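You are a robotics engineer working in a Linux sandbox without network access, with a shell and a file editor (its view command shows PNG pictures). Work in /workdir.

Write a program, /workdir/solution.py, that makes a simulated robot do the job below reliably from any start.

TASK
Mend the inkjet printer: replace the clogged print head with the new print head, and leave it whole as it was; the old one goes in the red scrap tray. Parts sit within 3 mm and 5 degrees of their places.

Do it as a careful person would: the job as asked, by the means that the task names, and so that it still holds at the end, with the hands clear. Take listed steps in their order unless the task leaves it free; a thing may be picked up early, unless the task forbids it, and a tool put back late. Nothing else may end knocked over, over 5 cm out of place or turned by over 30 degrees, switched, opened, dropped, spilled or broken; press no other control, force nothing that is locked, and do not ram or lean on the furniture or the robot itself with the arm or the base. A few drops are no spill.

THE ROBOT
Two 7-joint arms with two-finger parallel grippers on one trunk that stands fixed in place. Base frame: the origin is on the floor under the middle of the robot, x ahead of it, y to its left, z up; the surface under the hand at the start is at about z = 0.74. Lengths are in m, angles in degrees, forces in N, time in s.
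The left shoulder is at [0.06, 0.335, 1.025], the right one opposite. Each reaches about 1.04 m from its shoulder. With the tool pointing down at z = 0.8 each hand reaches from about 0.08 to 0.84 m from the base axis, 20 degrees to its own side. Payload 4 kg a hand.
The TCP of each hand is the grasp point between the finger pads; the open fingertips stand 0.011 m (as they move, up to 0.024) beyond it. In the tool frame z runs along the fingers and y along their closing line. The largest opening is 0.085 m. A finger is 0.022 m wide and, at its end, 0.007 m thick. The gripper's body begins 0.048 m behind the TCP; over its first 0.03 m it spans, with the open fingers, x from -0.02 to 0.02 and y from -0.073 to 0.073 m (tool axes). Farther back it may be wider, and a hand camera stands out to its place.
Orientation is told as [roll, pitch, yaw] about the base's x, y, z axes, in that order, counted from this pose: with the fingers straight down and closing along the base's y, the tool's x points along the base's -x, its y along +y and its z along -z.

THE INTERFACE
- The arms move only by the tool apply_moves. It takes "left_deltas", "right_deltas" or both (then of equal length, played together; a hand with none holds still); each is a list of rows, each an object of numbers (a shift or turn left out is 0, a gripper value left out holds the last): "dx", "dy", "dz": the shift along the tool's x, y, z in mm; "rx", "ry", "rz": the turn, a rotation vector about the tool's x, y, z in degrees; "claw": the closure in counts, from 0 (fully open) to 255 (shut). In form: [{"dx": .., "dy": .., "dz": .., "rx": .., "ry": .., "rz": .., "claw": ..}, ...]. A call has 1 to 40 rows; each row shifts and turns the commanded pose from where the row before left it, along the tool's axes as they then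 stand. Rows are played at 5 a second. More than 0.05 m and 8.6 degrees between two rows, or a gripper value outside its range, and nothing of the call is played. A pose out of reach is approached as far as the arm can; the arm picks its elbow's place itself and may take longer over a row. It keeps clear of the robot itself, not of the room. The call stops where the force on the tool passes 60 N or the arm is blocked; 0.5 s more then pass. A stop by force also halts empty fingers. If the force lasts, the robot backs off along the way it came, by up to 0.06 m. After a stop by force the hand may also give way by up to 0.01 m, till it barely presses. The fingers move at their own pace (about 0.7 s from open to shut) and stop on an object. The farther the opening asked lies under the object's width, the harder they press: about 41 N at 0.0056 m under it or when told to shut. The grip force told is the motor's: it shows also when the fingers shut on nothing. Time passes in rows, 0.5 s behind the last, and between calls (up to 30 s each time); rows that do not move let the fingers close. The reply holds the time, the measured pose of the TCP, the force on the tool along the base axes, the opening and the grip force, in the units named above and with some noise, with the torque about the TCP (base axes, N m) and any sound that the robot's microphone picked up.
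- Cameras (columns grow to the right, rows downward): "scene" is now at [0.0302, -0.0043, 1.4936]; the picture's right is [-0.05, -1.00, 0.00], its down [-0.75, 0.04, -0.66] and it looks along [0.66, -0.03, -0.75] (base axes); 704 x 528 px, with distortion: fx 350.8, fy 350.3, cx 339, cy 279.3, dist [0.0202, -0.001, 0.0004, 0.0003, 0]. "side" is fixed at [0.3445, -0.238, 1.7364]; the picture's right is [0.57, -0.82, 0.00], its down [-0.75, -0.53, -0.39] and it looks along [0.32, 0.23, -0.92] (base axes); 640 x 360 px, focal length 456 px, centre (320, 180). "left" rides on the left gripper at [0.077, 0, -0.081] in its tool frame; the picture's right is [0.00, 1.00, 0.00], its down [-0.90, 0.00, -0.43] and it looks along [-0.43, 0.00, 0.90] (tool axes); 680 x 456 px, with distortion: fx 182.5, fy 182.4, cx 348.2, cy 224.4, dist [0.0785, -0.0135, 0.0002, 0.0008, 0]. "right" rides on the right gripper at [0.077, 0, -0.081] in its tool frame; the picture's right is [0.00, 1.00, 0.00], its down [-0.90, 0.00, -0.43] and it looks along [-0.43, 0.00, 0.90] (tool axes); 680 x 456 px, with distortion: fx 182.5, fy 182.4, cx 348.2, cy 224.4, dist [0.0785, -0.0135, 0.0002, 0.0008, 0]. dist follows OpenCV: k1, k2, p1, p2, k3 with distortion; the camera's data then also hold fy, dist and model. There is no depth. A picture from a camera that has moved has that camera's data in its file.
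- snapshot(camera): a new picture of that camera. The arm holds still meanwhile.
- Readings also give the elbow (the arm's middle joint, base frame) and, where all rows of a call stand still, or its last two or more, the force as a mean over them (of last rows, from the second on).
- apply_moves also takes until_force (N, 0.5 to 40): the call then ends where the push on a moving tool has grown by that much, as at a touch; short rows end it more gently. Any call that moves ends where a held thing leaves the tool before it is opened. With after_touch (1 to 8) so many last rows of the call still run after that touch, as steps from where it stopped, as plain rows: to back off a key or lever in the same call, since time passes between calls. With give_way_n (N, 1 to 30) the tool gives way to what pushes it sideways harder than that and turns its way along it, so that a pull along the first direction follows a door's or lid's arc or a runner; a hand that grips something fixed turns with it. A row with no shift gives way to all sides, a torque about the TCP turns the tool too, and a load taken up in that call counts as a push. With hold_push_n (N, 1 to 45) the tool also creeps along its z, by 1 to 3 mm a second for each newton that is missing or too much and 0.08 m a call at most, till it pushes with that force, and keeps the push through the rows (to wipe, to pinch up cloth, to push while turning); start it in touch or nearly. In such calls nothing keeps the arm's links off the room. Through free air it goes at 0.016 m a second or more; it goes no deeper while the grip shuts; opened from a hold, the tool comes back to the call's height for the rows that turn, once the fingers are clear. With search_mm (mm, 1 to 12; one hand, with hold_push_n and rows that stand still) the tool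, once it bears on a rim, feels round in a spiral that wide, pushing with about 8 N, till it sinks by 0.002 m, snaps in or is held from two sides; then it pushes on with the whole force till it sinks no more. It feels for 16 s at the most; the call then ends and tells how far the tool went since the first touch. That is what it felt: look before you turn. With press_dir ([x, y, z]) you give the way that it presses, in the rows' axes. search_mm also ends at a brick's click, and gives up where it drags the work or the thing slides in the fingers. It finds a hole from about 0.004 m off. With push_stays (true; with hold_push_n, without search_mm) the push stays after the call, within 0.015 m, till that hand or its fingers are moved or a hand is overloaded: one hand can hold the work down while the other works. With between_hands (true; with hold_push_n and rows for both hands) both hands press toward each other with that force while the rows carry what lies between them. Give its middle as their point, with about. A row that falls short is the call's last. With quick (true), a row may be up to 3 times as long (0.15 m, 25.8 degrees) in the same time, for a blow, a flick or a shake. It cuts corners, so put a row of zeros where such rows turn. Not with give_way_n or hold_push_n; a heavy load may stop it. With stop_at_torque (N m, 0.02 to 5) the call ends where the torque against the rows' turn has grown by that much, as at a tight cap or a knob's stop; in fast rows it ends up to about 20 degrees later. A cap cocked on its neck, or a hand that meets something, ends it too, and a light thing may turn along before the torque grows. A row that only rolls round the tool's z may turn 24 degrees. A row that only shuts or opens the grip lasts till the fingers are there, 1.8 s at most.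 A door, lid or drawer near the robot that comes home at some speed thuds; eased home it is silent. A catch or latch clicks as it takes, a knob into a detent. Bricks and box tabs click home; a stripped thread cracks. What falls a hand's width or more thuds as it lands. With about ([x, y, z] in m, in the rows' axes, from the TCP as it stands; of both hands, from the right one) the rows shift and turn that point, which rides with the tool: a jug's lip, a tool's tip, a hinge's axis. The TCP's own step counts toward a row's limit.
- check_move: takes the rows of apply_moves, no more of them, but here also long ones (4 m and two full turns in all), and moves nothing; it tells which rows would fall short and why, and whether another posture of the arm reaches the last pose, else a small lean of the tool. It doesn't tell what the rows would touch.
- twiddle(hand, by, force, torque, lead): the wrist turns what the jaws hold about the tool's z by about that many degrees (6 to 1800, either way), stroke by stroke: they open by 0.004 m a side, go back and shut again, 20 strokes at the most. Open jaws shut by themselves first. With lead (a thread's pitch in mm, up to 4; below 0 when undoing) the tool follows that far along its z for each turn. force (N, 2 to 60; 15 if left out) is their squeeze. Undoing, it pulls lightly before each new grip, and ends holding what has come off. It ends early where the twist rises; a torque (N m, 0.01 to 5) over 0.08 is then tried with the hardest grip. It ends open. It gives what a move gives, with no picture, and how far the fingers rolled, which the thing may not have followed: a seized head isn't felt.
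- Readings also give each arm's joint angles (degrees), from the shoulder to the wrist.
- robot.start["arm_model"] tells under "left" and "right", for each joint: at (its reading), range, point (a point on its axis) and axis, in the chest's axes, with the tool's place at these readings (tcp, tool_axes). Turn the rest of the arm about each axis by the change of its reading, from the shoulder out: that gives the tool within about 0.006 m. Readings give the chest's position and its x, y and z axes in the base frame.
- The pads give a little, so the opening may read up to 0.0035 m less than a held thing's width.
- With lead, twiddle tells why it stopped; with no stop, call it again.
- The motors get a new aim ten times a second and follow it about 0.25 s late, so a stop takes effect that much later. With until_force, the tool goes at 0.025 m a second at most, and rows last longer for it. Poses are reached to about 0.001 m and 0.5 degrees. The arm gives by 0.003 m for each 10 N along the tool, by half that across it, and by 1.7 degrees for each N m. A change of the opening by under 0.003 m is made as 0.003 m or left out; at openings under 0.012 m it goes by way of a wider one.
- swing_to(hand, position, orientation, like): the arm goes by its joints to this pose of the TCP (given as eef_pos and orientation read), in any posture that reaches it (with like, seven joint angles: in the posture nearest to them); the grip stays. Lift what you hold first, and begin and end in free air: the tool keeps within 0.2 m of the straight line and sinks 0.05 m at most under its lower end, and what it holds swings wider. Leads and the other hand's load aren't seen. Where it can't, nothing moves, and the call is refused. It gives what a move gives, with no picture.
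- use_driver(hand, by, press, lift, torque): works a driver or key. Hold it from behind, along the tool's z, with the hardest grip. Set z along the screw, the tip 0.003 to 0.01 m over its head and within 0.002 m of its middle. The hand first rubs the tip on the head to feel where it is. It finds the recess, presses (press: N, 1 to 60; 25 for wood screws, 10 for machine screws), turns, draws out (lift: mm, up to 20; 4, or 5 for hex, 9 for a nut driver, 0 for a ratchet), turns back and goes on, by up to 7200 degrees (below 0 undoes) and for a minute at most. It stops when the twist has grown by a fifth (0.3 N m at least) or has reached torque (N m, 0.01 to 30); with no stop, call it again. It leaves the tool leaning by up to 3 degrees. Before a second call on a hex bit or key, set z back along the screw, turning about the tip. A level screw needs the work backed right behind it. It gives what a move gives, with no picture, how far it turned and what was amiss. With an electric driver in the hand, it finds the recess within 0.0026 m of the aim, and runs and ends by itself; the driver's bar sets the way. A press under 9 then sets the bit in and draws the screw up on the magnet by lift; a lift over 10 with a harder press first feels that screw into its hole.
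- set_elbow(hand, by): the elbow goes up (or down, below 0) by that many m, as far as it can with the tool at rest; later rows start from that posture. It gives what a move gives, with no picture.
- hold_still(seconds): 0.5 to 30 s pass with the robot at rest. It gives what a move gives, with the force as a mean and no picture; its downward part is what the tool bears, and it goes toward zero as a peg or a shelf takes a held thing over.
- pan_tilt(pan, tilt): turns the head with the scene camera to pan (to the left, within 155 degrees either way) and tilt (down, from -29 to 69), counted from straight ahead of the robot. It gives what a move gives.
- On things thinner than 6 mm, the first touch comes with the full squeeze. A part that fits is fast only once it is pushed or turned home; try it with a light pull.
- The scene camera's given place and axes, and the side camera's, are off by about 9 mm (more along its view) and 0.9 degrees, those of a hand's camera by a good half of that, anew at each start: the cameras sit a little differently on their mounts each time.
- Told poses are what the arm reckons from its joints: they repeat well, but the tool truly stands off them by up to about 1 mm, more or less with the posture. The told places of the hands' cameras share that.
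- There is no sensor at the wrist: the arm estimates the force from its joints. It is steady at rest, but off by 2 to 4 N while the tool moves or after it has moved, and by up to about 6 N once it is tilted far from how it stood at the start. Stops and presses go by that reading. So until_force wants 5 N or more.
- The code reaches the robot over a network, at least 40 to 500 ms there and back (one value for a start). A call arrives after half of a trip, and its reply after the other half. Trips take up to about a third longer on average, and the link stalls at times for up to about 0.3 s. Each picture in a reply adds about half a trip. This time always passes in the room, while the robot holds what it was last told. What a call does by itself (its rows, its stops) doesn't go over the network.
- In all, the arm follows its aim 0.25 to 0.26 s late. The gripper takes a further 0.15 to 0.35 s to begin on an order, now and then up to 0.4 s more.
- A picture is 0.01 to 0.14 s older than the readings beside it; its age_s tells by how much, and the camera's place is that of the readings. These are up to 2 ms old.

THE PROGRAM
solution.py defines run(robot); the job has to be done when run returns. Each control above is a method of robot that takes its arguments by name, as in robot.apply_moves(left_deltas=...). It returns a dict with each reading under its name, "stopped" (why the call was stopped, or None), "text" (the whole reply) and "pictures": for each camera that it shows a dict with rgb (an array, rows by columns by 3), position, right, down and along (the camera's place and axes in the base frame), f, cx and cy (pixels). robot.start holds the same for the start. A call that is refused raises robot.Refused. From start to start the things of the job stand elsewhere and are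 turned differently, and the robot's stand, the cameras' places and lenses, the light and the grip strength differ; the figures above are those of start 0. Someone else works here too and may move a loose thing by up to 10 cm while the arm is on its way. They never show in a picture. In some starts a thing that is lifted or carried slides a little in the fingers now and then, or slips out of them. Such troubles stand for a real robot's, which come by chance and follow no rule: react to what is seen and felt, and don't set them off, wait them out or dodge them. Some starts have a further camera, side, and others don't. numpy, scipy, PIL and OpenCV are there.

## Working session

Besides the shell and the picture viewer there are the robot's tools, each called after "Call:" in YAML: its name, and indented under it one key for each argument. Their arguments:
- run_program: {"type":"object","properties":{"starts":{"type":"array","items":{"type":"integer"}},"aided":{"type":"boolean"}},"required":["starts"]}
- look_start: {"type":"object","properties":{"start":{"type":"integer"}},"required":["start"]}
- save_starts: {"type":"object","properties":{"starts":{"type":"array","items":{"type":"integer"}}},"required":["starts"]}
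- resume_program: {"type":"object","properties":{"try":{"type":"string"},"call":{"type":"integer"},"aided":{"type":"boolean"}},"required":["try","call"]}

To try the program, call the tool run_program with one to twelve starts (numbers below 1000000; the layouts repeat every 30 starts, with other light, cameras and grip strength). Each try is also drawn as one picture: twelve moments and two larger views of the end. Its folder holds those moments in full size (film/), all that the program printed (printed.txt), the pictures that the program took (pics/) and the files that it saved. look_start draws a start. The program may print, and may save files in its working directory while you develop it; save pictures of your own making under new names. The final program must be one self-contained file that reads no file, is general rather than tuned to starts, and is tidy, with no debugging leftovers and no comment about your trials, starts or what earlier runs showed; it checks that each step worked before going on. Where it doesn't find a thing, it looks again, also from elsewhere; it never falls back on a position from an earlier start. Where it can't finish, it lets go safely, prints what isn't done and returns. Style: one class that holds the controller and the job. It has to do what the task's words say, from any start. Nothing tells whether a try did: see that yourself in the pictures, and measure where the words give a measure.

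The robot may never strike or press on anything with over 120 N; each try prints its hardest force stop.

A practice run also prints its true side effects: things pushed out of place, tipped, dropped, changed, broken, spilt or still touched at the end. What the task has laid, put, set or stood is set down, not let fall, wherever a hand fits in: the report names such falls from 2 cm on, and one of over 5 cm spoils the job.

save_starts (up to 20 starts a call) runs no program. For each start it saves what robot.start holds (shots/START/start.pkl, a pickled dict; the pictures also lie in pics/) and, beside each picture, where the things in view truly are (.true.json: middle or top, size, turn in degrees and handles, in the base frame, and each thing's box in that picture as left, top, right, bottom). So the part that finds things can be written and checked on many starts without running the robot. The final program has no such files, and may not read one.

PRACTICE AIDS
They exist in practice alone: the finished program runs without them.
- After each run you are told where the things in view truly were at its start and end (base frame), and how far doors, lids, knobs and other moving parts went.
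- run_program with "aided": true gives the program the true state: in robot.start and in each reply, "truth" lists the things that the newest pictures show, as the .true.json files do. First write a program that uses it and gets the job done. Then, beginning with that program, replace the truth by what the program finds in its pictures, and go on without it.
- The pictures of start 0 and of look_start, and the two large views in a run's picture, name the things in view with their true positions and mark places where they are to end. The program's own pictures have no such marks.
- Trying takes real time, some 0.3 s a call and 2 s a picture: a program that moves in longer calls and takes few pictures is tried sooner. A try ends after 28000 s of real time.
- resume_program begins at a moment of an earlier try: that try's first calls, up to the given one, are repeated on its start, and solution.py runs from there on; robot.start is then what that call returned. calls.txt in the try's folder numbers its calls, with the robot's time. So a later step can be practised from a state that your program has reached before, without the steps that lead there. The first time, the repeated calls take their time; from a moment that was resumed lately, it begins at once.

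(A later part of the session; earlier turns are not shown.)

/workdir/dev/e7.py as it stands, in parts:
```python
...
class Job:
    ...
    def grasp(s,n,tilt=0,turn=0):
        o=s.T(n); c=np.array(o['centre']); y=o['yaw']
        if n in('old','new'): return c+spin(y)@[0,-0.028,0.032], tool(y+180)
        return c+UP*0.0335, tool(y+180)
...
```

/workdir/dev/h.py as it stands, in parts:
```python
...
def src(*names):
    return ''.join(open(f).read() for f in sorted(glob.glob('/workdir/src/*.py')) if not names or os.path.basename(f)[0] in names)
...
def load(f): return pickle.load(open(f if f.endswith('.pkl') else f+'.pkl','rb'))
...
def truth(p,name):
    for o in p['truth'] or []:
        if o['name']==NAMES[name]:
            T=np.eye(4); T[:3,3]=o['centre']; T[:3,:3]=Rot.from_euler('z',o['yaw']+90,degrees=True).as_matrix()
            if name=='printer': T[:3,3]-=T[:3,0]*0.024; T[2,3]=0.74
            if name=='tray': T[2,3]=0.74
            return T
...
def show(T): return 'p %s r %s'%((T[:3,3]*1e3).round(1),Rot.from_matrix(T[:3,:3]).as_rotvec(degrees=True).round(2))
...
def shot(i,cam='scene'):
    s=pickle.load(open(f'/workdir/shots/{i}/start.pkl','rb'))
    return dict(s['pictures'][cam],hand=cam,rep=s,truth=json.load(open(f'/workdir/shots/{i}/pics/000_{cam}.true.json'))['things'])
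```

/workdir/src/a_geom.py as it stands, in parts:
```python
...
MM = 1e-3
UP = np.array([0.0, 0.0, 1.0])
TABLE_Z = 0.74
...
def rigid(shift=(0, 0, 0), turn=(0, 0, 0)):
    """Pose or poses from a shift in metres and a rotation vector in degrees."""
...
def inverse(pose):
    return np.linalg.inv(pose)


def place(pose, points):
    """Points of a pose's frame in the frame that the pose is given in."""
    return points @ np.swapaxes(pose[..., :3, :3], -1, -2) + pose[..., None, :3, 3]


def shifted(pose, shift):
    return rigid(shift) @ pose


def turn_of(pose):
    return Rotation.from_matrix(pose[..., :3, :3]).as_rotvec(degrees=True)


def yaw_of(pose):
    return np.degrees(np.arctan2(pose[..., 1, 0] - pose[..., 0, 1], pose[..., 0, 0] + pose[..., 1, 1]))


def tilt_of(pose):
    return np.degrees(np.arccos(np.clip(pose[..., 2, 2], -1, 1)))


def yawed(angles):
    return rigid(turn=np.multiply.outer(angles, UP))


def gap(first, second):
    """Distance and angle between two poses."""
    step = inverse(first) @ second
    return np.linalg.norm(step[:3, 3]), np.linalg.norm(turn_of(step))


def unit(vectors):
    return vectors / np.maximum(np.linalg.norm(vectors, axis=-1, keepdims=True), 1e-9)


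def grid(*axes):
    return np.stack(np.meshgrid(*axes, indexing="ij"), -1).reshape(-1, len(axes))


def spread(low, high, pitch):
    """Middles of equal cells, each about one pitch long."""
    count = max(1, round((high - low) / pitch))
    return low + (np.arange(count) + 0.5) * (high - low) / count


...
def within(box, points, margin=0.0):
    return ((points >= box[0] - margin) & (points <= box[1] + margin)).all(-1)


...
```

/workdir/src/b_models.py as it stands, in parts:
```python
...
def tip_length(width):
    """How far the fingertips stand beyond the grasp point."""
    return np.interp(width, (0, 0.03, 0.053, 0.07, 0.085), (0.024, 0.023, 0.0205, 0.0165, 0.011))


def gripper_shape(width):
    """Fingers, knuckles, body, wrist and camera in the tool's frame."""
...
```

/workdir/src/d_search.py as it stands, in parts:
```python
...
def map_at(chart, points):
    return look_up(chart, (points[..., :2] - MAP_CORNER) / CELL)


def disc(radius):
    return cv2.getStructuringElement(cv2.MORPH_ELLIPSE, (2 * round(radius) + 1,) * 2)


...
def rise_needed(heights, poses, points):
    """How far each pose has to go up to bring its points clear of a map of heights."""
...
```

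```bash
cd /workdir; for d in runs/010_start4 runs/010_start8 runs/010_start6 runs/009_start1; do echo == $d; grep -A11 "TRUE over" $d/printed.txt | cut -c1-200; done | head -170; python3 - <<'E'
import pickle,numpy as np
for i in range(0,30):
    s=pickle.load(open(f'shots/{i}/start.pkl','rb'))
    print(i,s['chest position'],s['head pan, tilt'] if 'head pan, tilt' in s else [k for k in s if 'head' in k],s['left_eef_pos'],s['left_orientation'][2],s['left_joint angles'],s['right_eef_pos'],s['right_joint angles'])
print([ (j['range']) for j in s['arm_model']['right']['joints']] if 'joints' in s['arm_model']['right'] else s['arm_model']['right'])
E
```

```text
== runs/010_start4
   TRUE over new [0.617, -0.138, 0.881] -90.0 1
go [ 0.588 -0.142  0.912] | t 192.5 r [0.5889, -0.1411, 0.9134] [-0.3, -0.2, 90.1] F [0.1, 1.2, -1.4] w 0.0084 42.1 j7 -102.2  
go [ 0.588 -0.142  0.863] | t 195.9 r [0.5887, -0.1409, 0.8696] [-0.3, -0.2, 90.0] F [0.4, 0.2, 3.1] w 0.0084 42.1 j7 -101.6 stopped in row 13 (right hand): the force on the tool changed by as much as
go [ 0.5878 -0.142   0.8666] | t 197.1 r [0.5886, -0.1408, 0.8694] [-0.4, -0.2, 90.0] F [-0.9, -0.4, 7.5] w 0.0084 42.0 j7 -101.6  
go [ 0.5874 -0.1421  0.8636] | t 198.3 r [0.5885, -0.1407, 0.8693] [-0.5, -0.1, 90.0] F [-2.6, -1.0, 12.1] w 0.0084 42.6 j7 -101.7  
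go [ 0.5867 -0.1423  0.8606] | t 199.5 r [0.588, -0.1406, 0.8689] [-0.8, -0.3, 90.0] F [-3.4, 0.4, 16.3] w 0.0084 42.1 j7 -101.6  
go [ 0.5859 -0.1422  0.8576] | t 200.7 r [0.5878, -0.1407, 0.8686] [-1.0, -0.3, 90.0] F [-5.5, -0.6, 19.4] w 0.0084 42.1 j7 -101.5  
go [ 0.5848 -0.1424  0.8546] | t 201.9 r [0.5876, -0.1406, 0.8685] [-1.2, -0.3, 90.0] F [-5.1, -0.8, 23.2] w 0.0084 41.8 j7 -101.6  
go [ 0.5838 -0.1425  0.8516] | t 203.1 r [0.5873, -0.1407, 0.8686] [-1.4, -0.1, 90.0] F [-5.2, -0.7, 27.6] w 0.0084 41.7 j7 -101.8  
go [ 0.5828 -0.1426  0.8486] | t 204.3 r [0.5871, -0.1406, 0.8686] [-1.5, -0.1, 90.0] F [-4.9, -0.9, 32.2] w 0.0084 42.2 j7 -101.8  
go [ 0.5818 -0.1428  0.8456] | t 205.5 r [0.5871, -0.1406, 0.8685] [-1.6, -0.1, 90.0] F [-4.0, -0.9, 36.1] w 0.0084 41.2 j7 -101.8  
RESYNC
--
   TRUE over black [0.621, -0.125, 0.89] -90.0 0
go [ 0.621  -0.123   0.9235] | t 229.8 r [0.6209, -0.1234, 0.923] [-0.1, -0.1, 90.1] F [0.8, 1.3, 0.5] w 0.0532 42.3 j7 -102.6  
go [ 0.621  -0.123   0.8795] | t 232.8 r [0.6216, -0.1234, 0.8842] [-0.1, -0.1, 90.1] F [-0.6, 0.0, 7.9] w 0.0532 41.6 j7 -102.0  
go [ 0.6208 -0.123   0.8765] | t 234.0 r [0.6214, -0.1233, 0.8841] [-0.2, -0.1, 90.1] F [-0.7, -0.1, 12.5] w 0.0532 41.6 j7 -102.0  
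go [ 0.6206 -0.123   0.8735] | t 235.2 r [0.6215, -0.1233, 0.8841] [-0.2, -0.1, 90.1] F [-1.7, -0.6, 16.8] w 0.0532 42.4 j7 -102.0  
go [ 0.6202 -0.1231  0.8705] | t 236.4 r [0.6216, -0.1232, 0.884] [-0.2, -0.1, 90.1] F [-2.9, -1.0, 21.0] w 0.0532 42.6 j7 -102.0  
go [ 0.6196 -0.1233  0.8675] | t 237.6 r [0.6214, -0.1234, 0.884] [-0.4, -0.2, 90.1] F [-2.6, -0.8, 25.1] w 0.0532 41.7 j7 -101.9  
go [ 0.6191 -0.1234  0.8645] | t 238.8 r [0.6215, -0.1234, 0.8839] [-0.4, -0.2, 90.1] F [-3.7, -1.0, 29.4] w 0.0532 42.1 j7 -101.9  
go [ 0.6184 -0.1235  0.8615] | t 240.0 r [0.621, -0.1236, 0.8832] [-0.4, -0.2, 90.1] F [-3.8, -1.6, 31.9] w 0.0532 41.7 j7 -101.8  snap, snap
    SNAP after 21.5 left F [-1.0, -1.0, -1.1] [0.3978, 0.3506, 0.9999]
   TRUE pressed black [0.621, -0.124, 0.85] -90.0 0
go [ 0.621  -0.1236  0.8842] | t 241.4 r [0.6213, -0.1235, 0.8832] [0.0, -0.1, 90.1] F [2.8, 3.2, -0.6] w 0.0532 41.7 j7 -101.9  
--
   TRUE over colour [0.621, -0.151, 0.91] -90.0 0
go [ 0.621  -0.151   0.9435] | t 259.2 r [0.6209, -0.1521, 0.9423] [-0.1, -0.1, 90.1] F [-0.8, -0.5, 0.8] w 0.0532 42.1 j7 -100.2  
go [ 0.621  -0.151   0.8795] | t 263.2 r [0.6215, -0.1517, 0.8834] [-0.2, -0.2, 90.1] F [-0.6, 0.0, 7.8] w 0.0532 42.1 j7 -99.3  
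go [ 0.6208 -0.151   0.8765] | t 264.4 r [0.6216, -0.1516, 0.8833] [-0.3, -0.2, 90.1] F [-1.3, -0.6, 11.9] w 0.0532 41.8 j7 -99.3  
go [ 0.6205 -0.1511  0.8735] | t 265.6 r [0.6217, -0.1516, 0.8833] [-0.3, -0.2, 90.1] F [-2.7, -1.1, 16.3] w 0.0532 41.6 j7 -99.3  
go [ 0.62   -0.1513  0.8705] | t 266.8 r [0.6215, -0.1518, 0.8832] [-0.5, -0.4, 90.1] F [-2.6, -0.3, 20.3] w 0.0532 41.5 j7 -99.1  
go [ 0.6194 -0.1513  0.8675] | t 268.0 r [0.6213, -0.1516, 0.882] [-0.2, -0.2, 90.1] F [-4.0, -1.7, 23.5] w 0.0532 41.9 j7 -99.3  snap
    SNAP after 12.5 left F [-0.8, 0.3, -0.6] [0.3982, 0.3502, 0.9997]
   TRUE pressed colour [0.621, -0.151, 0.85] -90.0 0
go [ 0.6213 -0.1516  0.883 ] | t 269.5 r [0.6214, -0.1516, 0.882] [-0.1, -0.2, 90.1] F [-0.4, 2.4, 2.6] w 0.0532 41.5 j7 -99.3  
claw 50 | t 271.1 r [0.6215, -0.1528, 0.8809] [-0.1, -0.2, 90.1] F [-1.2, -0.3, 0.3] w 0.0691 0.0 j7 -99.2  
go [ 0.621  -0.151   0.9435] | t 272.4 r [0.6211, -0.1517, 0.9416] [-0.1, -0.2, 90.1] F [0.8, 0.2, -1.1] w 0.0691 0.2 j7 -100.1  
== runs/010_start8
   TRUE over new [0.615, -0.093, 0.879] -90.0 0
go [ 0.588 -0.087  0.912] | t 200.5 r [0.5869, -0.0883, 0.9116] [0.4, -0.1, 90.4] F [-0.3, -1.5, 0.7] w 0.0084 38.2 j7 -119.4  
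go [ 0.588 -0.087  0.863] | t 203.8 r [0.5877, -0.0881, 0.8696] [0.2, -0.1, 90.1] F [2.6, 0.8, 1.1] w 0.0084 37.8 j7 -119.8 stopped in row 13 (right hand): the force on the tool changed by as much as 
go [ 0.5878 -0.087   0.8666] | t 205.0 r [0.5877, -0.0881, 0.8694] [0.1, -0.1, 90.1] F [1.3, 0.1, 6.0] w 0.0084 38.0 j7 -119.8  
go [ 0.5874 -0.0871  0.8636] | t 206.2 r [0.5875, -0.0881, 0.8693] [-0.2, -0.2, 90.1] F [0.9, -0.5, 10.1] w 0.0084 38.0 j7 -119.9  
go [ 0.5869 -0.0873  0.8606] | t 207.4 r [0.5874, -0.0881, 0.8691] [-0.4, -0.2, 90.1] F [-1.1, -1.6, 14.7] w 0.0084 37.8 j7 -119.9  
go [ 0.5862 -0.0877  0.8576] | t 208.6 r [0.5877, -0.0879, 0.8688] [-0.7, -0.2, 90.1] F [-0.7, -2.0, 16.8] w 0.0084 38.1 j7 -120.0  
go [ 0.5854 -0.0881  0.8546] | t 209.7 r [0.5875, -0.088, 0.8684] [-1.0, -0.3, 90.1] F [-0.2, -0.5, 20.3] w 0.0084 38.7 j7 -120.1  
go [ 0.5848 -0.0883  0.8516] | t 210.9 r [0.5875, -0.088, 0.8684] [-0.9, -0.3, 90.1] F [-1.6, -1.4, 25.2] w 0.0084 37.4 j7 -120.0  
go [ 0.584  -0.0886  0.8486] | t 212.1 r [0.5875, -0.088, 0.8684] [-1.0, -0.3, 90.1] F [-1.2, -1.5, 29.5] w 0.0084 38.5 j7 -120.0  
go [ 0.5832 -0.0889  0.8456] | t 213.3 r [0.5874, -0.088, 0.8683] [-1.2, -0.3, 90.1] F [-0.9, -1.8, 33.8] w 0.0084 38.1 j7 -120.1  
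RESYNC
--
   TRUE over black [0.621, -0.073, 0.889] -90.0 0
go [ 0.621  -0.075   0.9235] | t 237.8 r [0.6213, -0.0741, 0.923] [0.1, 0.2, 90.0] F [1.7, 0.2, 1.6] w 0.0532 37.3 j7 -118.2  
go [ 0.621  -0.075   0.8795] | t 240.8 r [0.6215, -0.0744, 0.8859] [0.1, 0.2, 90.0] F [0.3, 1.6, 1.2] w 0.0532 38.0 j7 -118.2 stopped in row 12 (right hand): the force on the tool changed by as much a
go [ 0.6208 -0.075   0.8829] | t 242.0 r [0.6217, -0.0743, 0.8858] [0.0, 0.2, 90.0] F [-0.5, 1.3, 4.8] w 0.0532 37.9 j7 -118.2  
go [ 0.6205 -0.075   0.8799] | t 243.2 r [0.6216, -0.0741, 0.8858] [-0.2, 0.1, 90.0] F [-0.4, 1.1, 8.4] w 0.0532 37.8 j7 -118.3  
go [ 0.6201 -0.0751  0.8769] | t 244.4 r [0.6216, -0.0739, 0.8857] [-0.2, 0.1, 90.0] F [-1.4, 0.5, 12.5] w 0.0532 37.9 j7 -118.3  
go [ 0.6197 -0.0753  0.8739] | t 245.6 r [0.6215, -0.074, 0.8857] [-0.4, 0.0, 90.0] F [-1.3, 1.0, 16.6] w 0.0532 37.3 j7 -118.2  
go [ 0.6192 -0.0754  0.8709] | t 246.7 r [0.6215, -0.074, 0.8857] [-0.4, 0.0, 90.0] F [-2.3, 0.6, 20.8] w 0.0532 38.0 j7 -118.2  
go [ 0.6186 -0.0755  0.8679] | t 247.9 r [0.6213, -0.074, 0.8856] [-0.5, 0.0, 90.0] F [-1.8, 0.3, 24.8] w 0.0532 37.9 j7 -118.3  
go [ 0.6181 -0.0757  0.8649] | t 249.1 r [0.6214, -0.074, 0.8856] [-0.5, 0.0, 90.0] F [-2.6, 0.0, 29.0] w 0.0532 38.0 j7 -118.3  
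go [ 0.6175 -0.076   0.8619] | t 250.3 r [0.6212, -0.0739, 0.8856] [-0.7, 0.0, 89.9] F [-2.0, -0.1, 33.0] w 0.0532 38.0 j7 -118.3  
RESYNC
--
   TRUE over colour [0.621, -0.1, 0.91] -90.0 0
go [ 0.621  -0.102   0.9435] | t 272.2 r [0.6209, -0.1022, 0.9433] [0.0, -0.1, 90.0] F [1.1, 1.5, 1.8] w 0.0532 37.5 j7 -115.2  
go [ 0.621  -0.102   0.8795] | t 276.3 r [0.6209, -0.1019, 0.8846] [0.0, -0.2, 90.0] F [0.1, -0.6, 3.4] w 0.0532 37.9 j7 -115.4 stopped in row 17 (right hand): the force on the tool changed by as much
go [ 0.6208 -0.102   0.8816] | t 277.4 r [0.6212, -0.1018, 0.8846] [0.0, -0.2, 90.0] F [-0.9, -0.6, 7.9] w 0.0532 37.3 j7 -115.4  
go [ 0.6204 -0.102   0.8786] | t 278.6 r [0.6213, -0.1016, 0.8845] [-0.2, -0.2, 90.0] F [-0.9, -0.9, 11.9] w 0.0532 37.6 j7 -115.4  
go [ 0.6201 -0.102   0.8756] | t 279.8 r [0.6212, -0.1015, 0.8845] [-0.4, -0.3, 90.0] F [-1.0, -1.1, 15.5] w 0.0532 37.0 j7 -115.4  
go [ 0.6197 -0.1021  0.8726] | t 281.0 r [0.6212, -0.1017, 0.8844] [-0.4, -0.4, 90.1] F [-2.1, -1.2, 19.6] w 0.0532 37.8 j7 -115.3  
go [ 0.6192 -0.1022  0.8696] | t 282.2 r [0.621, -0.1016, 0.8843] [-0.6, -0.3, 90.0] F [-1.9, -2.0, 23.2] w 0.0532 37.9 j7 -115.5  
go [ 0.6186 -0.1024  0.8666] | t 283.4 r [0.621, -0.1017, 0.8843] [-0.7, -0.4, 90.0] F [-2.3, -1.5, 25.8] w 0.0532 38.3 j7 -115.4  
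go [ 0.6181 -0.1026  0.8636] | t 284.6 r [0.6211, -0.1018, 0.8833] [-0.5, -0.4, 90.0] F [-1.5, -3.0, 30.3] w 0.0532 38.3 j7 -115.3  snap
    SNAP after 22.4 left F [-0.1, 1.0, 0.4] [0.3984, 0.3492, 1.0001]
   TRUE pressed colour [0.621, -0.101, 0.85] -90.0 0
== runs/010_start6
== runs/009_start1
   TRUE over new [0.615, -0.192, 0.875] -90.0 1
go [ 0.587 -0.191  0.863] | t 155.1 r [0.5867, -0.1896, 0.8693] [0.1, 0.0, 90.1] F [-1.2, -0.4, 0.9] w 0.0085 41.6 j7 -104.2 stopped in row 12 (right hand): the force on the tool changed by as much as
   TRUE touch new [0.615, -0.191, 0.836] -90.0 1
go [ 0.587  -0.191   0.8673] | t 156.2 r [0.5868, -0.1897, 0.8692] [0.0, -0.1, 90.1] F [-1.6, 0.1, 3.2] w 0.0085 42.1 j7 -104.0  
go [ 0.587  -0.191   0.8653] | t 157.1 r [0.5866, -0.1896, 0.8691] [-0.2, 0.0, 90.0] F [-1.2, -0.7, 6.0] w 0.0085 42.2 j7 -104.2  
go [ 0.587  -0.191   0.8633] | t 158.0 r [0.5868, -0.1897, 0.869] [-0.2, -0.1, 90.1] F [-3.4, -0.4, 9.9] w 0.0085 41.3 j7 -104.0  
go [ 0.587  -0.191   0.8613] | t 158.9 r [0.5866, -0.1895, 0.8689] [-0.4, -0.1, 90.0] F [-3.4, -1.6, 11.9] w 0.0085 41.5 j7 -104.2  
go [ 0.587  -0.191   0.8593] | t 159.8 r [0.5867, -0.1896, 0.8689] [-0.3, -0.1, 90.2] F [-5.4, -1.3, 14.6] w 0.0085 41.5 j7 -104.0  
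go [ 0.587  -0.191   0.8573] | t 160.6 r [0.5864, -0.19, 0.8689] [-0.4, -0.1, 90.2] F [-6.4, -1.8, 17.9] w 0.0085 41.5 j7 -104.0  
go [ 0.587  -0.191   0.8553] | t 161.5 r [0.5863, -0.19, 0.8688] [-0.5, -0.1, 90.2] F [-8.3, -1.8, 21.2] w 0.0085 41.8 j7 -104.0  
go [ 0.587  -0.191   0.8533] | t 162.4 r [0.5861, -0.1899, 0.8684] [-0.6, -0.1, 90.2] F [-9.2, -2.1, 23.9] w 0.0085 41.3 j7 -104.1  
go [ 0.587  -0.191   0.8513] | t 163.2 r [0.5868, -0.1896, 0.868] [-0.2, -0.1, 90.2] F [-9.0, -2.0, 28.6] w 0.0085 41.7 j7 -104.0  snap
--
   TRUE over black [0.621, -0.174, 0.879] -90.0 0
go [ 0.621  -0.174   0.8795] | t 184.6 r [0.6202, -0.1736, 0.8861] [0.3, 0.1, 90.2] F [-0.6, -1.1, 1.2] w 0.0532 42.0 j7 -104.3 stopped in row 9 (right hand): the force on the tool changed by as much 
   TRUE touch black [0.62, -0.174, 0.852] -90.0 0
go [ 0.621  -0.174   0.8841] | t 185.7 r [0.6203, -0.1737, 0.8861] [0.2, 0.1, 90.2] F [-1.2, -1.2, 4.0] w 0.0532 41.2 j7 -104.3  
go [ 0.621  -0.174   0.8821] | t 186.6 r [0.6203, -0.1737, 0.886] [0.2, 0.1, 90.2] F [-2.1, -1.4, 6.9] w 0.0532 41.9 j7 -104.3  
go [ 0.621  -0.174   0.8801] | t 187.4 r [0.6204, -0.1737, 0.886] [0.2, 0.1, 90.2] F [-3.0, -1.9, 9.8] w 0.0532 41.8 j7 -104.3  
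go [ 0.621  -0.174   0.8781] | t 188.3 r [0.6204, -0.1737, 0.886] [0.2, 0.1, 90.2] F [-3.9, -2.2, 12.8] w 0.0532 41.6 j7 -104.3  
go [ 0.621  -0.174   0.8761] | t 189.2 r [0.6205, -0.1737, 0.8859] [0.2, 0.1, 90.2] F [-4.8, -2.5, 15.8] w 0.0532 41.2 j7 -104.3  
go [ 0.621  -0.174   0.8741] | t 190.0 r [0.6205, -0.1737, 0.8859] [0.2, 0.1, 90.2] F [-5.8, -2.8, 18.8] w 0.0532 42.1 j7 -104.3  
go [ 0.621  -0.174   0.8721] | t 190.9 r [0.6206, -0.1736, 0.8859] [0.2, 0.1, 90.1] F [-6.7, -3.1, 21.7] w 0.0532 42.0 j7 -104.3  
go [ 0.621  -0.174   0.8701] | t 191.8 r [0.6206, -0.1736, 0.8858] [0.2, 0.1, 90.2] F [-7.6, -3.3, 24.7] w 0.0532 41.7 j7 -104.3  
go [ 0.621  -0.174   0.8681] | t 192.6 r [0.6206, -0.1736, 0.8858] [0.2, 0.1, 90.2] F [-8.7, -3.7, 27.8] w 0.0532 41.7 j7 -104.3  
--
   TRUE over colour [0.62, -0.201, 0.909] -90.0 0
go [ 0.621  -0.201   0.8795] | t 214.8 r [0.6201, -0.2007, 0.8849] [0.2, 0.0, 90.2] F [-0.3, -1.9, 2.9] w 0.0532 41.4 j7 -101.4 stopped in row 17 (right hand): the force on the tool changed by as much
   TRUE touch colour [0.62, -0.201, 0.852] -90.0 1
go [ 0.621  -0.201   0.8829] | t 216.0 r [0.6203, -0.2009, 0.8848] [0.2, 0.0, 90.2] F [-0.9, -2.2, 5.3] w 0.0532 41.5 j7 -101.4  
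go [ 0.621  -0.201   0.8809] | t 216.8 r [0.6204, -0.2009, 0.8847] [0.2, 0.0, 90.1] F [-1.7, -2.3, 8.3] w 0.0532 42.1 j7 -101.3  
go [ 0.621  -0.201   0.8789] | t 217.7 r [0.6204, -0.2008, 0.8847] [0.2, 0.1, 90.1] F [-2.8, -3.5, 11.3] w 0.0532 41.9 j7 -101.4  
go [ 0.621  -0.201   0.8769] | t 218.6 r [0.6205, -0.201, 0.8847] [0.2, -0.1, 90.1] F [-3.8, -3.0, 14.5] w 0.0532 41.6 j7 -101.3  
go [ 0.621  -0.201   0.8749] | t 219.6 r [0.6203, -0.2008, 0.8846] [0.0, 0.0, 90.1] F [-3.7, -4.0, 17.0] w 0.0532 41.4 j7 -101.4  
go [ 0.621  -0.201   0.8729] | t 220.4 r [0.6205, -0.2009, 0.8846] [0.2, 0.0, 90.1] F [-5.5, -3.5, 20.1] w 0.0532 41.6 j7 -101.3  
go [ 0.621  -0.201   0.8709] | t 221.2 r [0.6204, -0.2008, 0.8845] [0.0, 0.1, 90.1] F [-5.4, -4.2, 22.7] w 0.0532 41.9 j7 -101.4  
go [ 0.621  -0.201   0.8689] | t 222.1 r [0.6206, -0.2009, 0.8845] [0.2, 0.0, 90.1] F [-7.5, -4.0, 26.2] w 0.0532 41.9 j7 -101.3  
go [ 0.621  -0.201   0.8669] | t 223.0 r [0.6205, -0.2009, 0.8844] [0.0, 0.0, 90.1] F [-6.9, -3.9, 27.1] w 0.0532 41.4 j7 -101.3  
0 [-0.0001, 0.0001, 1.0246] [-2.9, 49.0] [0.5237, 0.1479, 1.0274] 0.1 [-2.1, 32.6, -41.9, 73.8, 21.4, 81.3, 141.7] [0.4991, -0.383, 1.0624] [35.7, 28.3, 69.4, 82.9, -26.4, 86.7, -147.2]
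1 [0.0002, -0.0, 1.0249] [1.4, 46.2] [0.4398, 0.1348, 1.0436] 0.0 [7.8, 19.0, -27.0, 86.2, 8.8, 76.9, 144.5] [0.4696, -0.2742, 1.0858] [-38.5, 34.5, -82.9, 81.5, 34.2, 93.0, 139.2]
2 [0.0, -0.0001, 1.0248] [-10.5, 51.7] [0.4557, 0.063, 1.1171] 0.0 [26.6, 23.5, -12.3, 64.3, 4.9, 92.6, 142.3] [0.4787, -0.4045, 1.0202] [26.4, 22.1, 52.5, 91.8, -18.1, 75.0, -151.2]
3 [-0.0, 0.0001, 1.0248] [1.9, 49.9] [0.4539, 0.0724, 1.0417] 0.1 [20.9, 24.2, -18.9, 78.0, 7.7, 79.2, 140.3] [0.5148, -0.3542, 1.0398] [35.0, 28.6, 61.7, 83.5, -25.2, 82.7, -153.0]
4 [0.0, -0.0001, 1.0247] [3.2, 50.2] [0.4968, 0.2199, 1.051] 0.1 [-7.9, 23.2, -33.3, 80.4, 12.7, 80.1, 154.5] [0.4185, -0.1901, 1.1162] [-15.8, 14.7, -48.9, 81.8, 11.0, 88.3, 147.6]
5 [-0.0, -0.0001, 1.0248] [1.3, 48.5] [0.4057, 0.2156, 1.0957] 0.0 [-14.1, 10.0, -38.7, 88.7, 6.2, 83.6, 155.1] [0.5126, -0.1806, 1.03] [-9.5, 30.9, -47.1, 77.9, 22.5, 80.7, 143.0]
6 [0.0, 0.0, 1.0249] [-8.1, 49.0] [0.4509, 0.0901, 1.0496] 0.0 [17.5, 22.4, -21.0, 79.4, 7.9, 79.6, 141.5] [0.3793, -0.2587, 1.1248] [119.8, -26.1, 75.2, 91.9, 25.2, 94.7, 136.2]
7 [-0.0001, 0.0, 1.0249] [1.4, 48.0] [0.4383, 0.1379, 1.1034] 0.0 [6.6, 17.5, -28.8, 77.3, 8.4, 87.2, 145.3] [0.462, -0.2861, 1.0729] [-41.8, 33.4, -82.3, 85.1, 33.1, 89.8, 140.9]
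8 [0.0001, -0.0, 1.0248] [10.3, 49.3] [0.4138, 0.2004, 1.0901] 0.0 [-32.9, 27.0, -81.8, 87.0, 26.7, 88.8, 131.5] [0.4106, -0.2067, 1.1123] [-32.4, 20.4, -73.4, 84.2, 19.6, 89.7, 140.0]
9 [-0.0001, -0.0001, 1.0247] [-10.3, 49.5] [0.4411, 0.1286, 1.0611] 0.0 [5.8, 19.8, -31.4, 82.6, 10.3, 80.5, 142.6] [0.448, -0.3071, 1.0997] [-47.3, 29.4, -82.8, 83.6, 29.2, 92.0, 147.1]
10 [-0.0, -0.0, 1.0249] [-9.1, 42.6] [0.4431, 0.1239, 1.0785] 0.1 [7.3, 19.7, -30.4, 79.3, 9.9, 83.6, 142.6] [0.4477, -0.3091, 1.0915] [-47.9, 30.7, -84.3, 85.0, 30.6, 91.4, 145.2]
11 [-0.0001, 0.0002, 1.025] [10.4, 49.6] [0.4235, 0.1791, 1.1194] 0.1 [-5.6, 14.1, -37.3, 79.8, 8.5, 89.0, 148.9] [0.4377, -0.1405, 1.1014] [1.7, 18.4, -35.8, 77.8, 10.7, 87.2, 143.4]
12 [0.0001, -0.0003, 1.0247] [4.3, 58.1] [0.4179, 0.1923, 1.1229] 0.1 [-8.5, 12.5, -37.9, 81.0, 7.7, 89.1, 151.1] [0.4277, -0.1708, 1.095] [-13.8, 18.6, -52.1, 82.5, 14.6, 85.9, 142.0]
13 [0.0, -0.0002, 1.0247] [3.8, 47.3] [0.4174, 0.1926, 1.1278] 0.0 [0.0, 11.0, -26.3, 80.4, 4.8, 89.7, 154.1] [0.4737, -0.2668, 1.0482] [-36.1, 32.9, -75.0, 86.3, 31.8, 85.0, 140.7]
14 [-0.0001, 0.0, 1.0247] [-3.0, 51.5] [0.5049, 0.1997, 1.0216] -0.1 [-14.5, 30.6, -51.0, 81.7, 24.0, 78.8, 143.0] [0.4854, -0.2451, 1.04] [-32.0, 37.6, -78.1, 84.7, 36.8, 87.0, 134.7]
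15 [0.0, -0.0, 1.0249] [-9.9, 49.7] [0.4468, 0.1084, 1.1175] 0.1 [14.3, 19.9, -23.6, 70.7, 7.8, 90.8, 143.4] [0.4596, -0.2901, 1.0746] [-42.9, 33.2, -83.0, 85.4, 32.9, 90.0, 141.3]
16 [0.0001, 0.0001, 1.0249] [2.8, 48.9] [0.4972, 0.22, 1.0606] 0.1 [-1.4, 21.3, -23.0, 79.2, 8.3, 81.1, 158.5] [0.4607, -0.2894, 1.0626] [-42.5, 32.4, -80.4, 87.1, 32.1, 87.3, 142.1]
17 [0.0001, 0.0, 1.0249] [-1.1, 39.4] [0.5244, 0.1429, 1.0203] 0.1 [-1.2, 33.0, -41.0, 74.1, 21.2, 80.3, 141.3] [0.4405, -0.3177, 1.0836] [-50.8, 32.6, -88.3, 87.4, 32.5, 91.2, 143.7]
18 [0.0001, 0.0001, 1.0248] [13.8, 47.1] [0.4245, 0.1755, 1.1005] -0.2 [-3.2, 14.2, -34.5, 82.7, 8.1, 85.6, 149.1] [0.4353, -0.1485, 1.1157] [2.3, 16.9, -33.2, 76.5, 9.2, 89.2, 145.6]
19 [0.0002, 0.0, 1.0248] [11.3, 49.4] [0.4149, 0.1988, 1.0966] 0.1 [-32.1, 26.7, -81.2, 85.7, 26.3, 89.9, 131.9] [0.5007, -0.2118, 1.05] [-15.9, 28.1, -50.3, 79.3, 21.5, 82.4, 146.2]
20 [0.0001, 0.0, 1.0248] [-6.1, 46.1] [0.5316, 0.1126, 1.0226] 0.0 [4.6, 34.9, -37.9, 69.5, 20.7, 82.2, 139.9] [0.4858, -0.2437, 1.0538] [-26.9, 28.7, -61.8, 82.7, 25.2, 83.3, 145.3]
21 [0.0, 0.0, 1.0246] [-0.5, 48.8] [0.4782, 0.2583, 1.0586] 0.1 [-7.7, 17.7, -23.9, 84.6, 7.2, 79.1, 163.4] [0.4863, -0.2434, 1.0642] [-28.0, 29.9, -65.6, 81.0, 27.2, 86.1, 143.7]
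22 [-0.0001, 0.0003, 1.0248] [-2.0, 57.3] [0.502, 0.208, 1.0525] 0.1 [-6.8, 24.5, -34.6, 78.6, 13.8, 81.1, 152.5] [0.4653, -0.2811, 1.1007] [-37.3, 26.0, -69.8, 80.1, 24.3, 90.2, 149.6]
23 [-0.0001, -0.0001, 1.0246] [7.6, 48.7] [0.5017, 0.2075, 1.0272] 0.1 [-7.9, 25.8, -36.1, 82.1, 15.2, 77.2, 151.0] [0.4957, -0.2234, 1.0221] [-24.5, 33.7, -64.6, 84.5, 30.5, 80.7, 138.9]
24 [0.0, -0.0002, 1.0248] [-2.0, 47.0] [0.4247, 0.1762, 1.0613] 0.1 [-20.7, 22.3, -62.3, 88.5, 19.8, 81.2, 137.0] [0.3984, -0.2297, 1.125] [-41.5, 19.2, -80.1, 84.9, 19.0, 91.4, 142.6]
25 [-0.0001, 0.0, 1.0248] [14.6, 47.5] [0.4921, 0.2305, 1.0372] 0.0 [-12.7, 23.6, -38.2, 83.7, 14.7, 77.7, 153.7] [0.4479, -0.1021, 1.1052] [16.7, 20.2, -20.8, 72.2, 7.0, 88.8, 143.6]
26 [0.0, 0.0001, 1.0248] [-4.1, 50.8] [0.434, 0.1535, 1.0944] 0.0 [-2.8, 17.8, -39.3, 80.4, 11.2, 85.7, 144.0] [0.4572, -0.2944, 1.0234] [-43.3, 33.7, -78.6, 93.2, 33.5, 81.2, 140.6]
27 [-0.0002, 0.0, 1.0248] [12.0, 49.3] [0.4675, 0.2776, 1.0425] 0.1 [135.2, -42.6, 85.7, 91.7, 42.6, 91.6, 130.5] [0.4303, -0.1622, 1.0633] [-8.4, 18.7, -45.1, 86.6, 13.4, 80.2, 142.5]
28 [0.0002, -0.0001, 1.0248] [5.3, 46.2] [0.4262, 0.1735, 1.0916] 0.1 [-4.3, 14.9, -36.2, 83.9, 8.9, 84.0, 148.0] [0.4058, -0.2172, 1.1192] [-36.1, 19.6, -75.7, 84.3, 19.1, 90.6, 141.4]
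29 [0.0, -0.0001, 1.0247] [13.8, 57.5] [0.4228, 0.1802, 1.1291] 0.1 [-2.6, 13.3, -33.0, 78.3, 7.2, 90.5, 150.4] [0.4798, -0.2554, 1.0568] [-33.7, 34.1, -75.9, 83.6, 33.0, 87.4, 139.0]
{'at': [-33.66, 34.06, -75.86, 83.63, 32.96, 87.44, 138.98], 'range': [[-175.0, 175.0], [-126.0, 126.0], [-175.0, 175.0], [2.0, 145.0], [-175.0, 175.0], [-117.0, 117.0], [-175.0, 175.0]], 'point': [[0.06, -0.33, -0.1284], [0.057, -0.3345, 0.0], [0.1516, -0.4051, 0.1743], [0.2462, -0.4662, 0.3521], [0.3998, -0.3253, 0.3463], [0.4795, -0.2557, 0.3417], [0.4795, -0.2555, 0.1742]], 'axis': [[0.0, 0.0, 1.0], [0.5542, 0.8324, 0.0], [-0.4661, 0.3104, -0.8285], [-0.5333, 0.6486, 0.543], [-0.7532, -0.6563, 0.0441], [-0.6569, 0.754, -0.0005], [-0.0007, 0.0001, 1.0]], 'slides': [False, False, False, False, False, False, False], 'tcp': [0.4796, -0.2555, 0.0322], 'tool_axes': [[-1.0, -0.0009, -0.0007], [-0.0009, 1.0, -0.0001], [0.0007, -0.0001, -1.0]]}
```

```bash
cd /workdir; cat > src/e_plan.py <<'E'


# ---------------------------------------------------------------- arms, grasps and routes

DOWN = np.diag([-1.0, 1.0, -1.0, 1.0])
SHOULDERS = {"left": np.array([0.06, 0.335, 1.025]), "right": np.array([0.06, -0.335, 1.025])}
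WIDEST = 0.085
STANDOFF = rigid((0, 0, -0.06))
ROW_KEYS = ("dx", "dy", "dz", "rx", "ry", "rz")


def tool_pose(point, yaw, lean=(0, 0, 0)):
    """The tool at a point: fingers down and turned by yaw, then leant by a level rotation vector."""
    return rigid(point, lean) @ yawed(yaw) @ DOWN


def azimuth_of(vectors):
    return np.degrees(np.arctan2(vectors[..., 1], vectors[..., 0]))


def posture(hand, poses):
    """The wrist's place, counted from the shoulder, and its roll, counted from the middle of its range."""
    arm = poses[..., :3, 3] - 0.31 * poses[..., :3, 2] - SHOULDERS[hand]
    return arm, (yaw_of(poses @ DOWN) - azimuth_of(arm)) % 360 - 180


def effort(hand, poses):
    """How awkward tool poses are for an arm that must also rise from them; infinite when out of reach."""
    arm, roll = posture(hand, poses)
    reach, lean = np.linalg.norm(arm + 0.06 * UP, axis=-1), tilt_of(poses @ DOWN)
    inward = -(unit(arm * (1, 1, 0)) * poses[..., :3, 2]).sum(-1)
    cost = lean / 25 + (lean / 50) ** 4 + (roll / 125) ** 4 + 50 * np.maximum(reach - 0.68, 0) + 4 * np.maximum(inward, 0)
    return np.where((abs(reach - 0.51) < 0.205) & (lean < 63) & (abs(roll) < 140) & (inward < 0.4), cost, np.inf)


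def between(hand, start, end, pitch):
    """Even steps from one tool pose to another, the way round that keeps the wrist within its range."""
    ends = np.array([start, end])
    arms, rolls = posture(hand, ends)
    yaws = azimuth_of(arms) + rolls + 180
    states = np.column_stack([ends[:, :3, 3], turn_of(ends @ DOWN @ yawed(-yaws)), yaws])
    change = states[1] - states[0]
    count = int(max(np.linalg.norm(change[:3]) / pitch, (np.linalg.norm(change[3:6]) + abs(change[6])) / 8) + 0.999) or 1
    path = states[0] + np.arange(1, count + 1)[:, None] / count * change
    return tool_pose(path[:, :3], path[:, 6], path[:, 3:6])


def steps_through(hand, waypoints, pitch):
    return np.concatenate([waypoints[:1]] + [between(hand, *pair, pitch) for pair in zip(waypoints, waypoints[1:])])


def rows_along(poses):
    steps = inverse(poses[:-1]) @ poses[1:]
    return [dict(zip(ROW_KEYS, row)) for row in np.column_stack([steps[:, :3, 3] / MM, turn_of(steps)]).tolist()]


def widened(heights, margin):
    return cv2.dilate(heights, disc(margin / CELL))


def detour(hand, start, end, heights):
    """The pose by which the way between two poses is short and leads over little but bare table."""
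    path, heights = between(hand, start, end, 0.01), widened(heights, 0.05) - TABLE_Z
    vias = shifted(path[len(path) // 2], grid(*[np.arange(-0.2, 0.21, 0.02)] * 2, [0]))
    cost = 0.01 * np.minimum(effort(hand, vias), 1000)
    for stop in (start[:3, 3], end[:3, 3]):
        legs = vias[:, :3, 3] - stop
        cost += np.linalg.norm(legs, axis=1) * (1 + 30 * map_at(heights, stop + spread(0, 1, 0.05)[:, None, None] * legs)).mean(0)
    return vias[cost.argmin()]


def route(hand, waypoints, points, heights, pitch):
    """Steps that keep the tool's points above the heights: straight up, through the waypoints, straight down."""
    path = steps_through(hand, waypoints, pitch)
    levels = np.pad(path[:, 2, 3] + np.maximum(rise_needed(heights, path, points), 0), 1, mode="edge")
    path[:, 2, 3] = np.max([levels[:-2], levels[1:-1], levels[2:]], 0)
    return np.concatenate([steps_through(hand, [waypoints[0], *path], 1.5 * pitch), between(hand, path[-1], waypoints[-1], 0.012)])


def viewpoints(hand, middle, points, heights):
    """Up to three tool poses above the heights from which the hand's camera sees a point from different sides."""
    outward, found = middle - SHOULDERS[hand], []
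    leans = np.multiply.outer(np.arange(0, 51, 10), unit(np.cross(outward, UP)))
    for roll in (-105, 0, 105):
        poses = tool_pose(middle, azimuth_of(outward) + 180 + roll, leans) @ rigid((0, 0, -0.1))
        poses[:, 2, 3] += np.maximum(rise_needed(heights, poses, points), 0)
        costs = effort(hand, poses) + 20 * poses[:, 2, 3]
        if costs.min() < np.inf:
            found.append(poses[costs.argmin()])
    return found


@functools.cache
def gripper_points(millimetres):
    """Points all over the gripper at this opening, closer together on the fingers."""
    points = []
    for box in gripper_shape(millimetres * MM).boxes:
        pitch = 0.005 if box[1, 2] > -0.04 else 0.012
        lattice = grid(*[np.linspace(low, high, int((high - low) / pitch) + 2) for low, high in box.T])
        points.append(lattice[~within(box, lattice, -1e-6)])
    return np.vstack(points)


@functools.cache
def grasps_of(name):
    """The ways to take a part by two opposite faces; those straight down on its top are fit to seat it."""
    shape, grasps, axes = SHAPES[name], [], np.eye(3)
    depths = (0.017 if "head" in name else 0.013, 0.009)
    for box, axis, angle, flip, depth in itertools.product(shape.boxes, range(3), range(0, 360, 15), (1, -1), depths):
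        half, closing = (box[1] - box[0]) / 2, flip * axes[axis]
        approach = np.cos(np.radians(angle)) * axes[axis - 1] + np.sin(np.radians(angle)) * axes[axis - 2]
        extent, width = approach ** 2 @ half, 2 * half[axis]
        pose = rigid(box.mean(0) - approach * (max(extent - depth, 3 * MM - extent) + tip_length(width)))
        pose[:3, :3] = np.column_stack([np.cross(closing, approach), closing, approach])
        points = np.vstack([gripper_points(round(width / MM) + gape) for gape in (2, 20)])
        points = place(pose, points[points[:, 2] > -0.06])
        if not any(within(other, points).any() for other in shape.boxes):
            seating = (axis, angle, depth) == (0, 180, depths[0]) and (box == shape.boxes[-1]).all()
            grasps.append(SimpleNamespace(pose=pose, width=width, seating=seating, cost=0.5 * (not seating) + (depth < 0.01)))
    return grasps


def clear_of(heights, poses, width, gape):
    """Which tool poses leave room for the open fingers, for their way in and for their closing."""
    opened, closed = gripper_points(round((width + gape) / MM)), gripper_points(round(width / MM))
    return rise_needed(heights, poses, np.vstack([opened, closed[closed[:, 2] > 0], place(STANDOFF, opened[::3])])) < -1.5 * MM


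def fit_to_seat(name, grip):
    """Whether a part with this pose in the tool's frame can be pressed into its seat."""
    gaps = [gap(inverse(grip), grasp.pose) for grasp in grasps_of(name) if grasp.seating]
    return any(distance < 0.01 and angle < 10 for distance, angle in gaps)
E
sed -i '1i import functools' src/a_geom.py
cat > dev/t14.py <<'E'
from h import *
G={}; t=time.time(); exec(src('a','b','c','d','e'),G); globals().update({k:v for k,v in G.items() if k[0]!='_'}); print(time.time()-t)
for n in SEATS:
    t=time.time(); g=grasps_of(n); print(n,len(g),[show(x.pose) for x in g if x.seating],sorted({round(x.width*1e3) for x in g}),time.time()-t)
print(len(gripper_points(50)))
for i in range(30):
    p=shot(i); p['truth']=[o for f in glob.glob(f'../shots/{i}/pics/*.true.json') for o in json.load(open(f))['things']]
    P=truth(p,'printer')
    if P is None: print(i,'no printer'); continue
    print(i,P[:2,3].round(3),round(yaw_of(P)),[(None if truth(p,n) is None else ((inverse(P)@truth(p,n))[:2,3]*1e3).round().tolist()) for n in ('old head','black cartridge','colour cartridge','tray','new head')])
E
cd dev; python3 t14.py
```

```text
0.0733637809753418
colour cartridge 288 ['p [ 0.  -0.  33.5] r [-127.28 -127.28   -0.  ]', 'p [ 0.  -0.  33.5] r [-127.28  127.28    0.  ]'] [30, 52, 53] 0.05443835258483887
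black cartridge 288 ['p [ 0.  -0.  33.5] r [-127.28 -127.28   -0.  ]', 'p [ 0.  -0.  33.5] r [-127.28  127.28    0.  ]'] [20, 52, 53] 0.04941082000732422
new head 386 ['p [-27.9  -0.   31.7] r [-127.28 -127.28   -0.  ]', 'p [-27.9  -0.   31.7] r [-127.28  127.28    0.  ]'] [8, 9, 14, 29, 52, 63] 0.20817136764526367
old head 386 ['p [-27.9  -0.   31.7] r [-127.28 -127.28   -0.  ]', 'p [-27.9  -0.   31.7] r [-127.28  127.28    0.  ]'] [8, 9, 14, 29, 52, 63] 0.19670939445495605
2752
0 [ 0.666 -0.24 ] 0 [[0.0, 0.0], [5.0, 16.0], [5.0, -11.0], [-46.0, 295.0], [102.0, 312.0]]
1 [ 0.616 -0.19 ] 0 [[0.0, 0.0], [5.0, 16.0], [5.0, -11.0], [-46.0, 295.0], [80.0, 280.0]]
2 [ 0.616 -0.24 ] 0 [[0.0, 0.0], [5.0, 16.0], [5.0, -11.0], [-46.0, 295.0], [114.0, 311.0]]
3 [ 0.616 -0.19 ] 0 [[0.0, 0.0], [5.0, 16.0], [5.0, -11.0], [-46.0, 295.0], [140.0, 265.0]]
4 [ 0.616 -0.14 ] 0 [[0.0, 0.0], [5.0, 16.0], [5.0, -11.0], [-46.0, 295.0], [94.0, 315.0]]
5 [ 0.666 -0.09 ] 0 [[0.0, 0.0], [5.0, 16.0], [5.0, -11.0], [-46.0, 295.0], [91.0, 271.0]]
6 no printer
7 [ 0.666 -0.14 ] 0 [[0.0, 0.0], [5.0, 16.0], [5.0, -11.0], [-46.0, 295.0], [119.0, 295.0]]
8 [ 0.616 -0.09 ] 0 [[0.0, 0.0], [5.0, 16.0], [5.0, -11.0], [-46.0, 295.0], [125.0, 292.0]]
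9 [ 0.616 -0.19 ] 0 [[0.0, 0.0], [5.0, 16.0], [5.0, -11.0], [-46.0, 295.0], [111.0, 281.0]]
10 [ 0.666 -0.24 ] 0 [[0.0, 0.0], [5.0, 16.0], [5.0, -11.0], [-46.0, 295.0], [108.0, 326.0]]
11 [ 0.616 -0.09 ] 0 [[0.0, 0.0], [5.0, 16.0], [5.0, -11.0], [-46.0, 295.0], [100.0, 285.0]]
12 [ 0.616 -0.14 ] 0 [[0.0, 0.0], [5.0, 16.0], [5.0, -11.0], [-46.0, 295.0], [105.0, 282.0]]
13 [ 0.666 -0.14 ] 0 [[0.0, 0.0], [5.0, 16.0], [5.0, -11.0], [-46.0, 295.0], [123.0, 293.0]]
14 [ 0.616 -0.14 ] 0 [[0.0, 0.0], [5.0, 16.0], [5.0, -11.0], [-46.0, 295.0], [98.0, 276.0]]
15 [ 0.616 -0.19 ] 0 [[0.0, 0.0], [5.0, 16.0], [5.0, -11.0], [-46.0, 295.0], [77.0, 238.0]]
16 [ 0.666 -0.14 ] 0 [[0.0, 0.0], [5.0, 16.0], [5.0, -11.0], [-46.0, 295.0], [89.0, 279.0]]
17 [ 0.666 -0.24 ] 0 [[0.0, 0.0], [5.0, 16.0], [5.0, -11.0], [-46.0, 295.0], [93.0, 270.0]]
18 [ 0.666 -0.04 ] 0 [[0.0, 0.0], [5.0, 16.0], [5.0, -11.0], [-46.0, 295.0], [116.0, 291.0]]
19 [ 0.616 -0.09 ] 0 [[0.0, 0.0], [5.0, 16.0], [5.0, -11.0], [0.0, 319.0], [133.0, 239.0]]
20 [ 0.616 -0.19 ] 0 [[0.0, 0.0], [5.0, 16.0], [5.0, -11.0], [-46.0, 295.0], [123.0, 359.0]]
21 [ 0.616 -0.09 ] 0 [[0.0, 0.0], [5.0, 16.0], [5.0, -11.0], [-46.0, 295.0], [118.0, 272.0]]
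22 [ 0.666 -0.14 ] 0 [[0.0, 0.0], [5.0, 16.0], [5.0, -11.0], [-46.0, 295.0], [94.0, 295.0]]
23 [ 0.666 -0.14 ] 0 [[0.0, 0.0], [5.0, 16.0], [5.0, -11.0], [-46.0, 295.0], [100.0, 277.0]]
24 [ 0.616 -0.14 ] 0 [[0.0, 0.0], [5.0, 16.0], [5.0, -11.0], [-46.0, 295.0], [99.0, 313.0]]
25 [ 0.666 -0.04 ] 0 [[0.0, 0.0], [5.0, 16.0], [5.0, -11.0], [-46.0, 295.0], [103.0, 296.0]]
26 [ 0.616 -0.14 ] 0 [[0.0, 0.0], [5.0, 16.0], [5.0, -11.0], [-46.0, 295.0], [113.0, 257.0]]
27 [ 0.616 -0.04 ] 0 [[0.0, 0.0], [5.0, 16.0], [5.0, -11.0], [-46.0, 295.0], [108.0, 260.0]]
28 no printer
29 [ 0.666 -0.14 ] 0 [[0.0, 0.0], [5.0, 16.0], [5.0, -11.0], None, [133.0, 307.0]]
```

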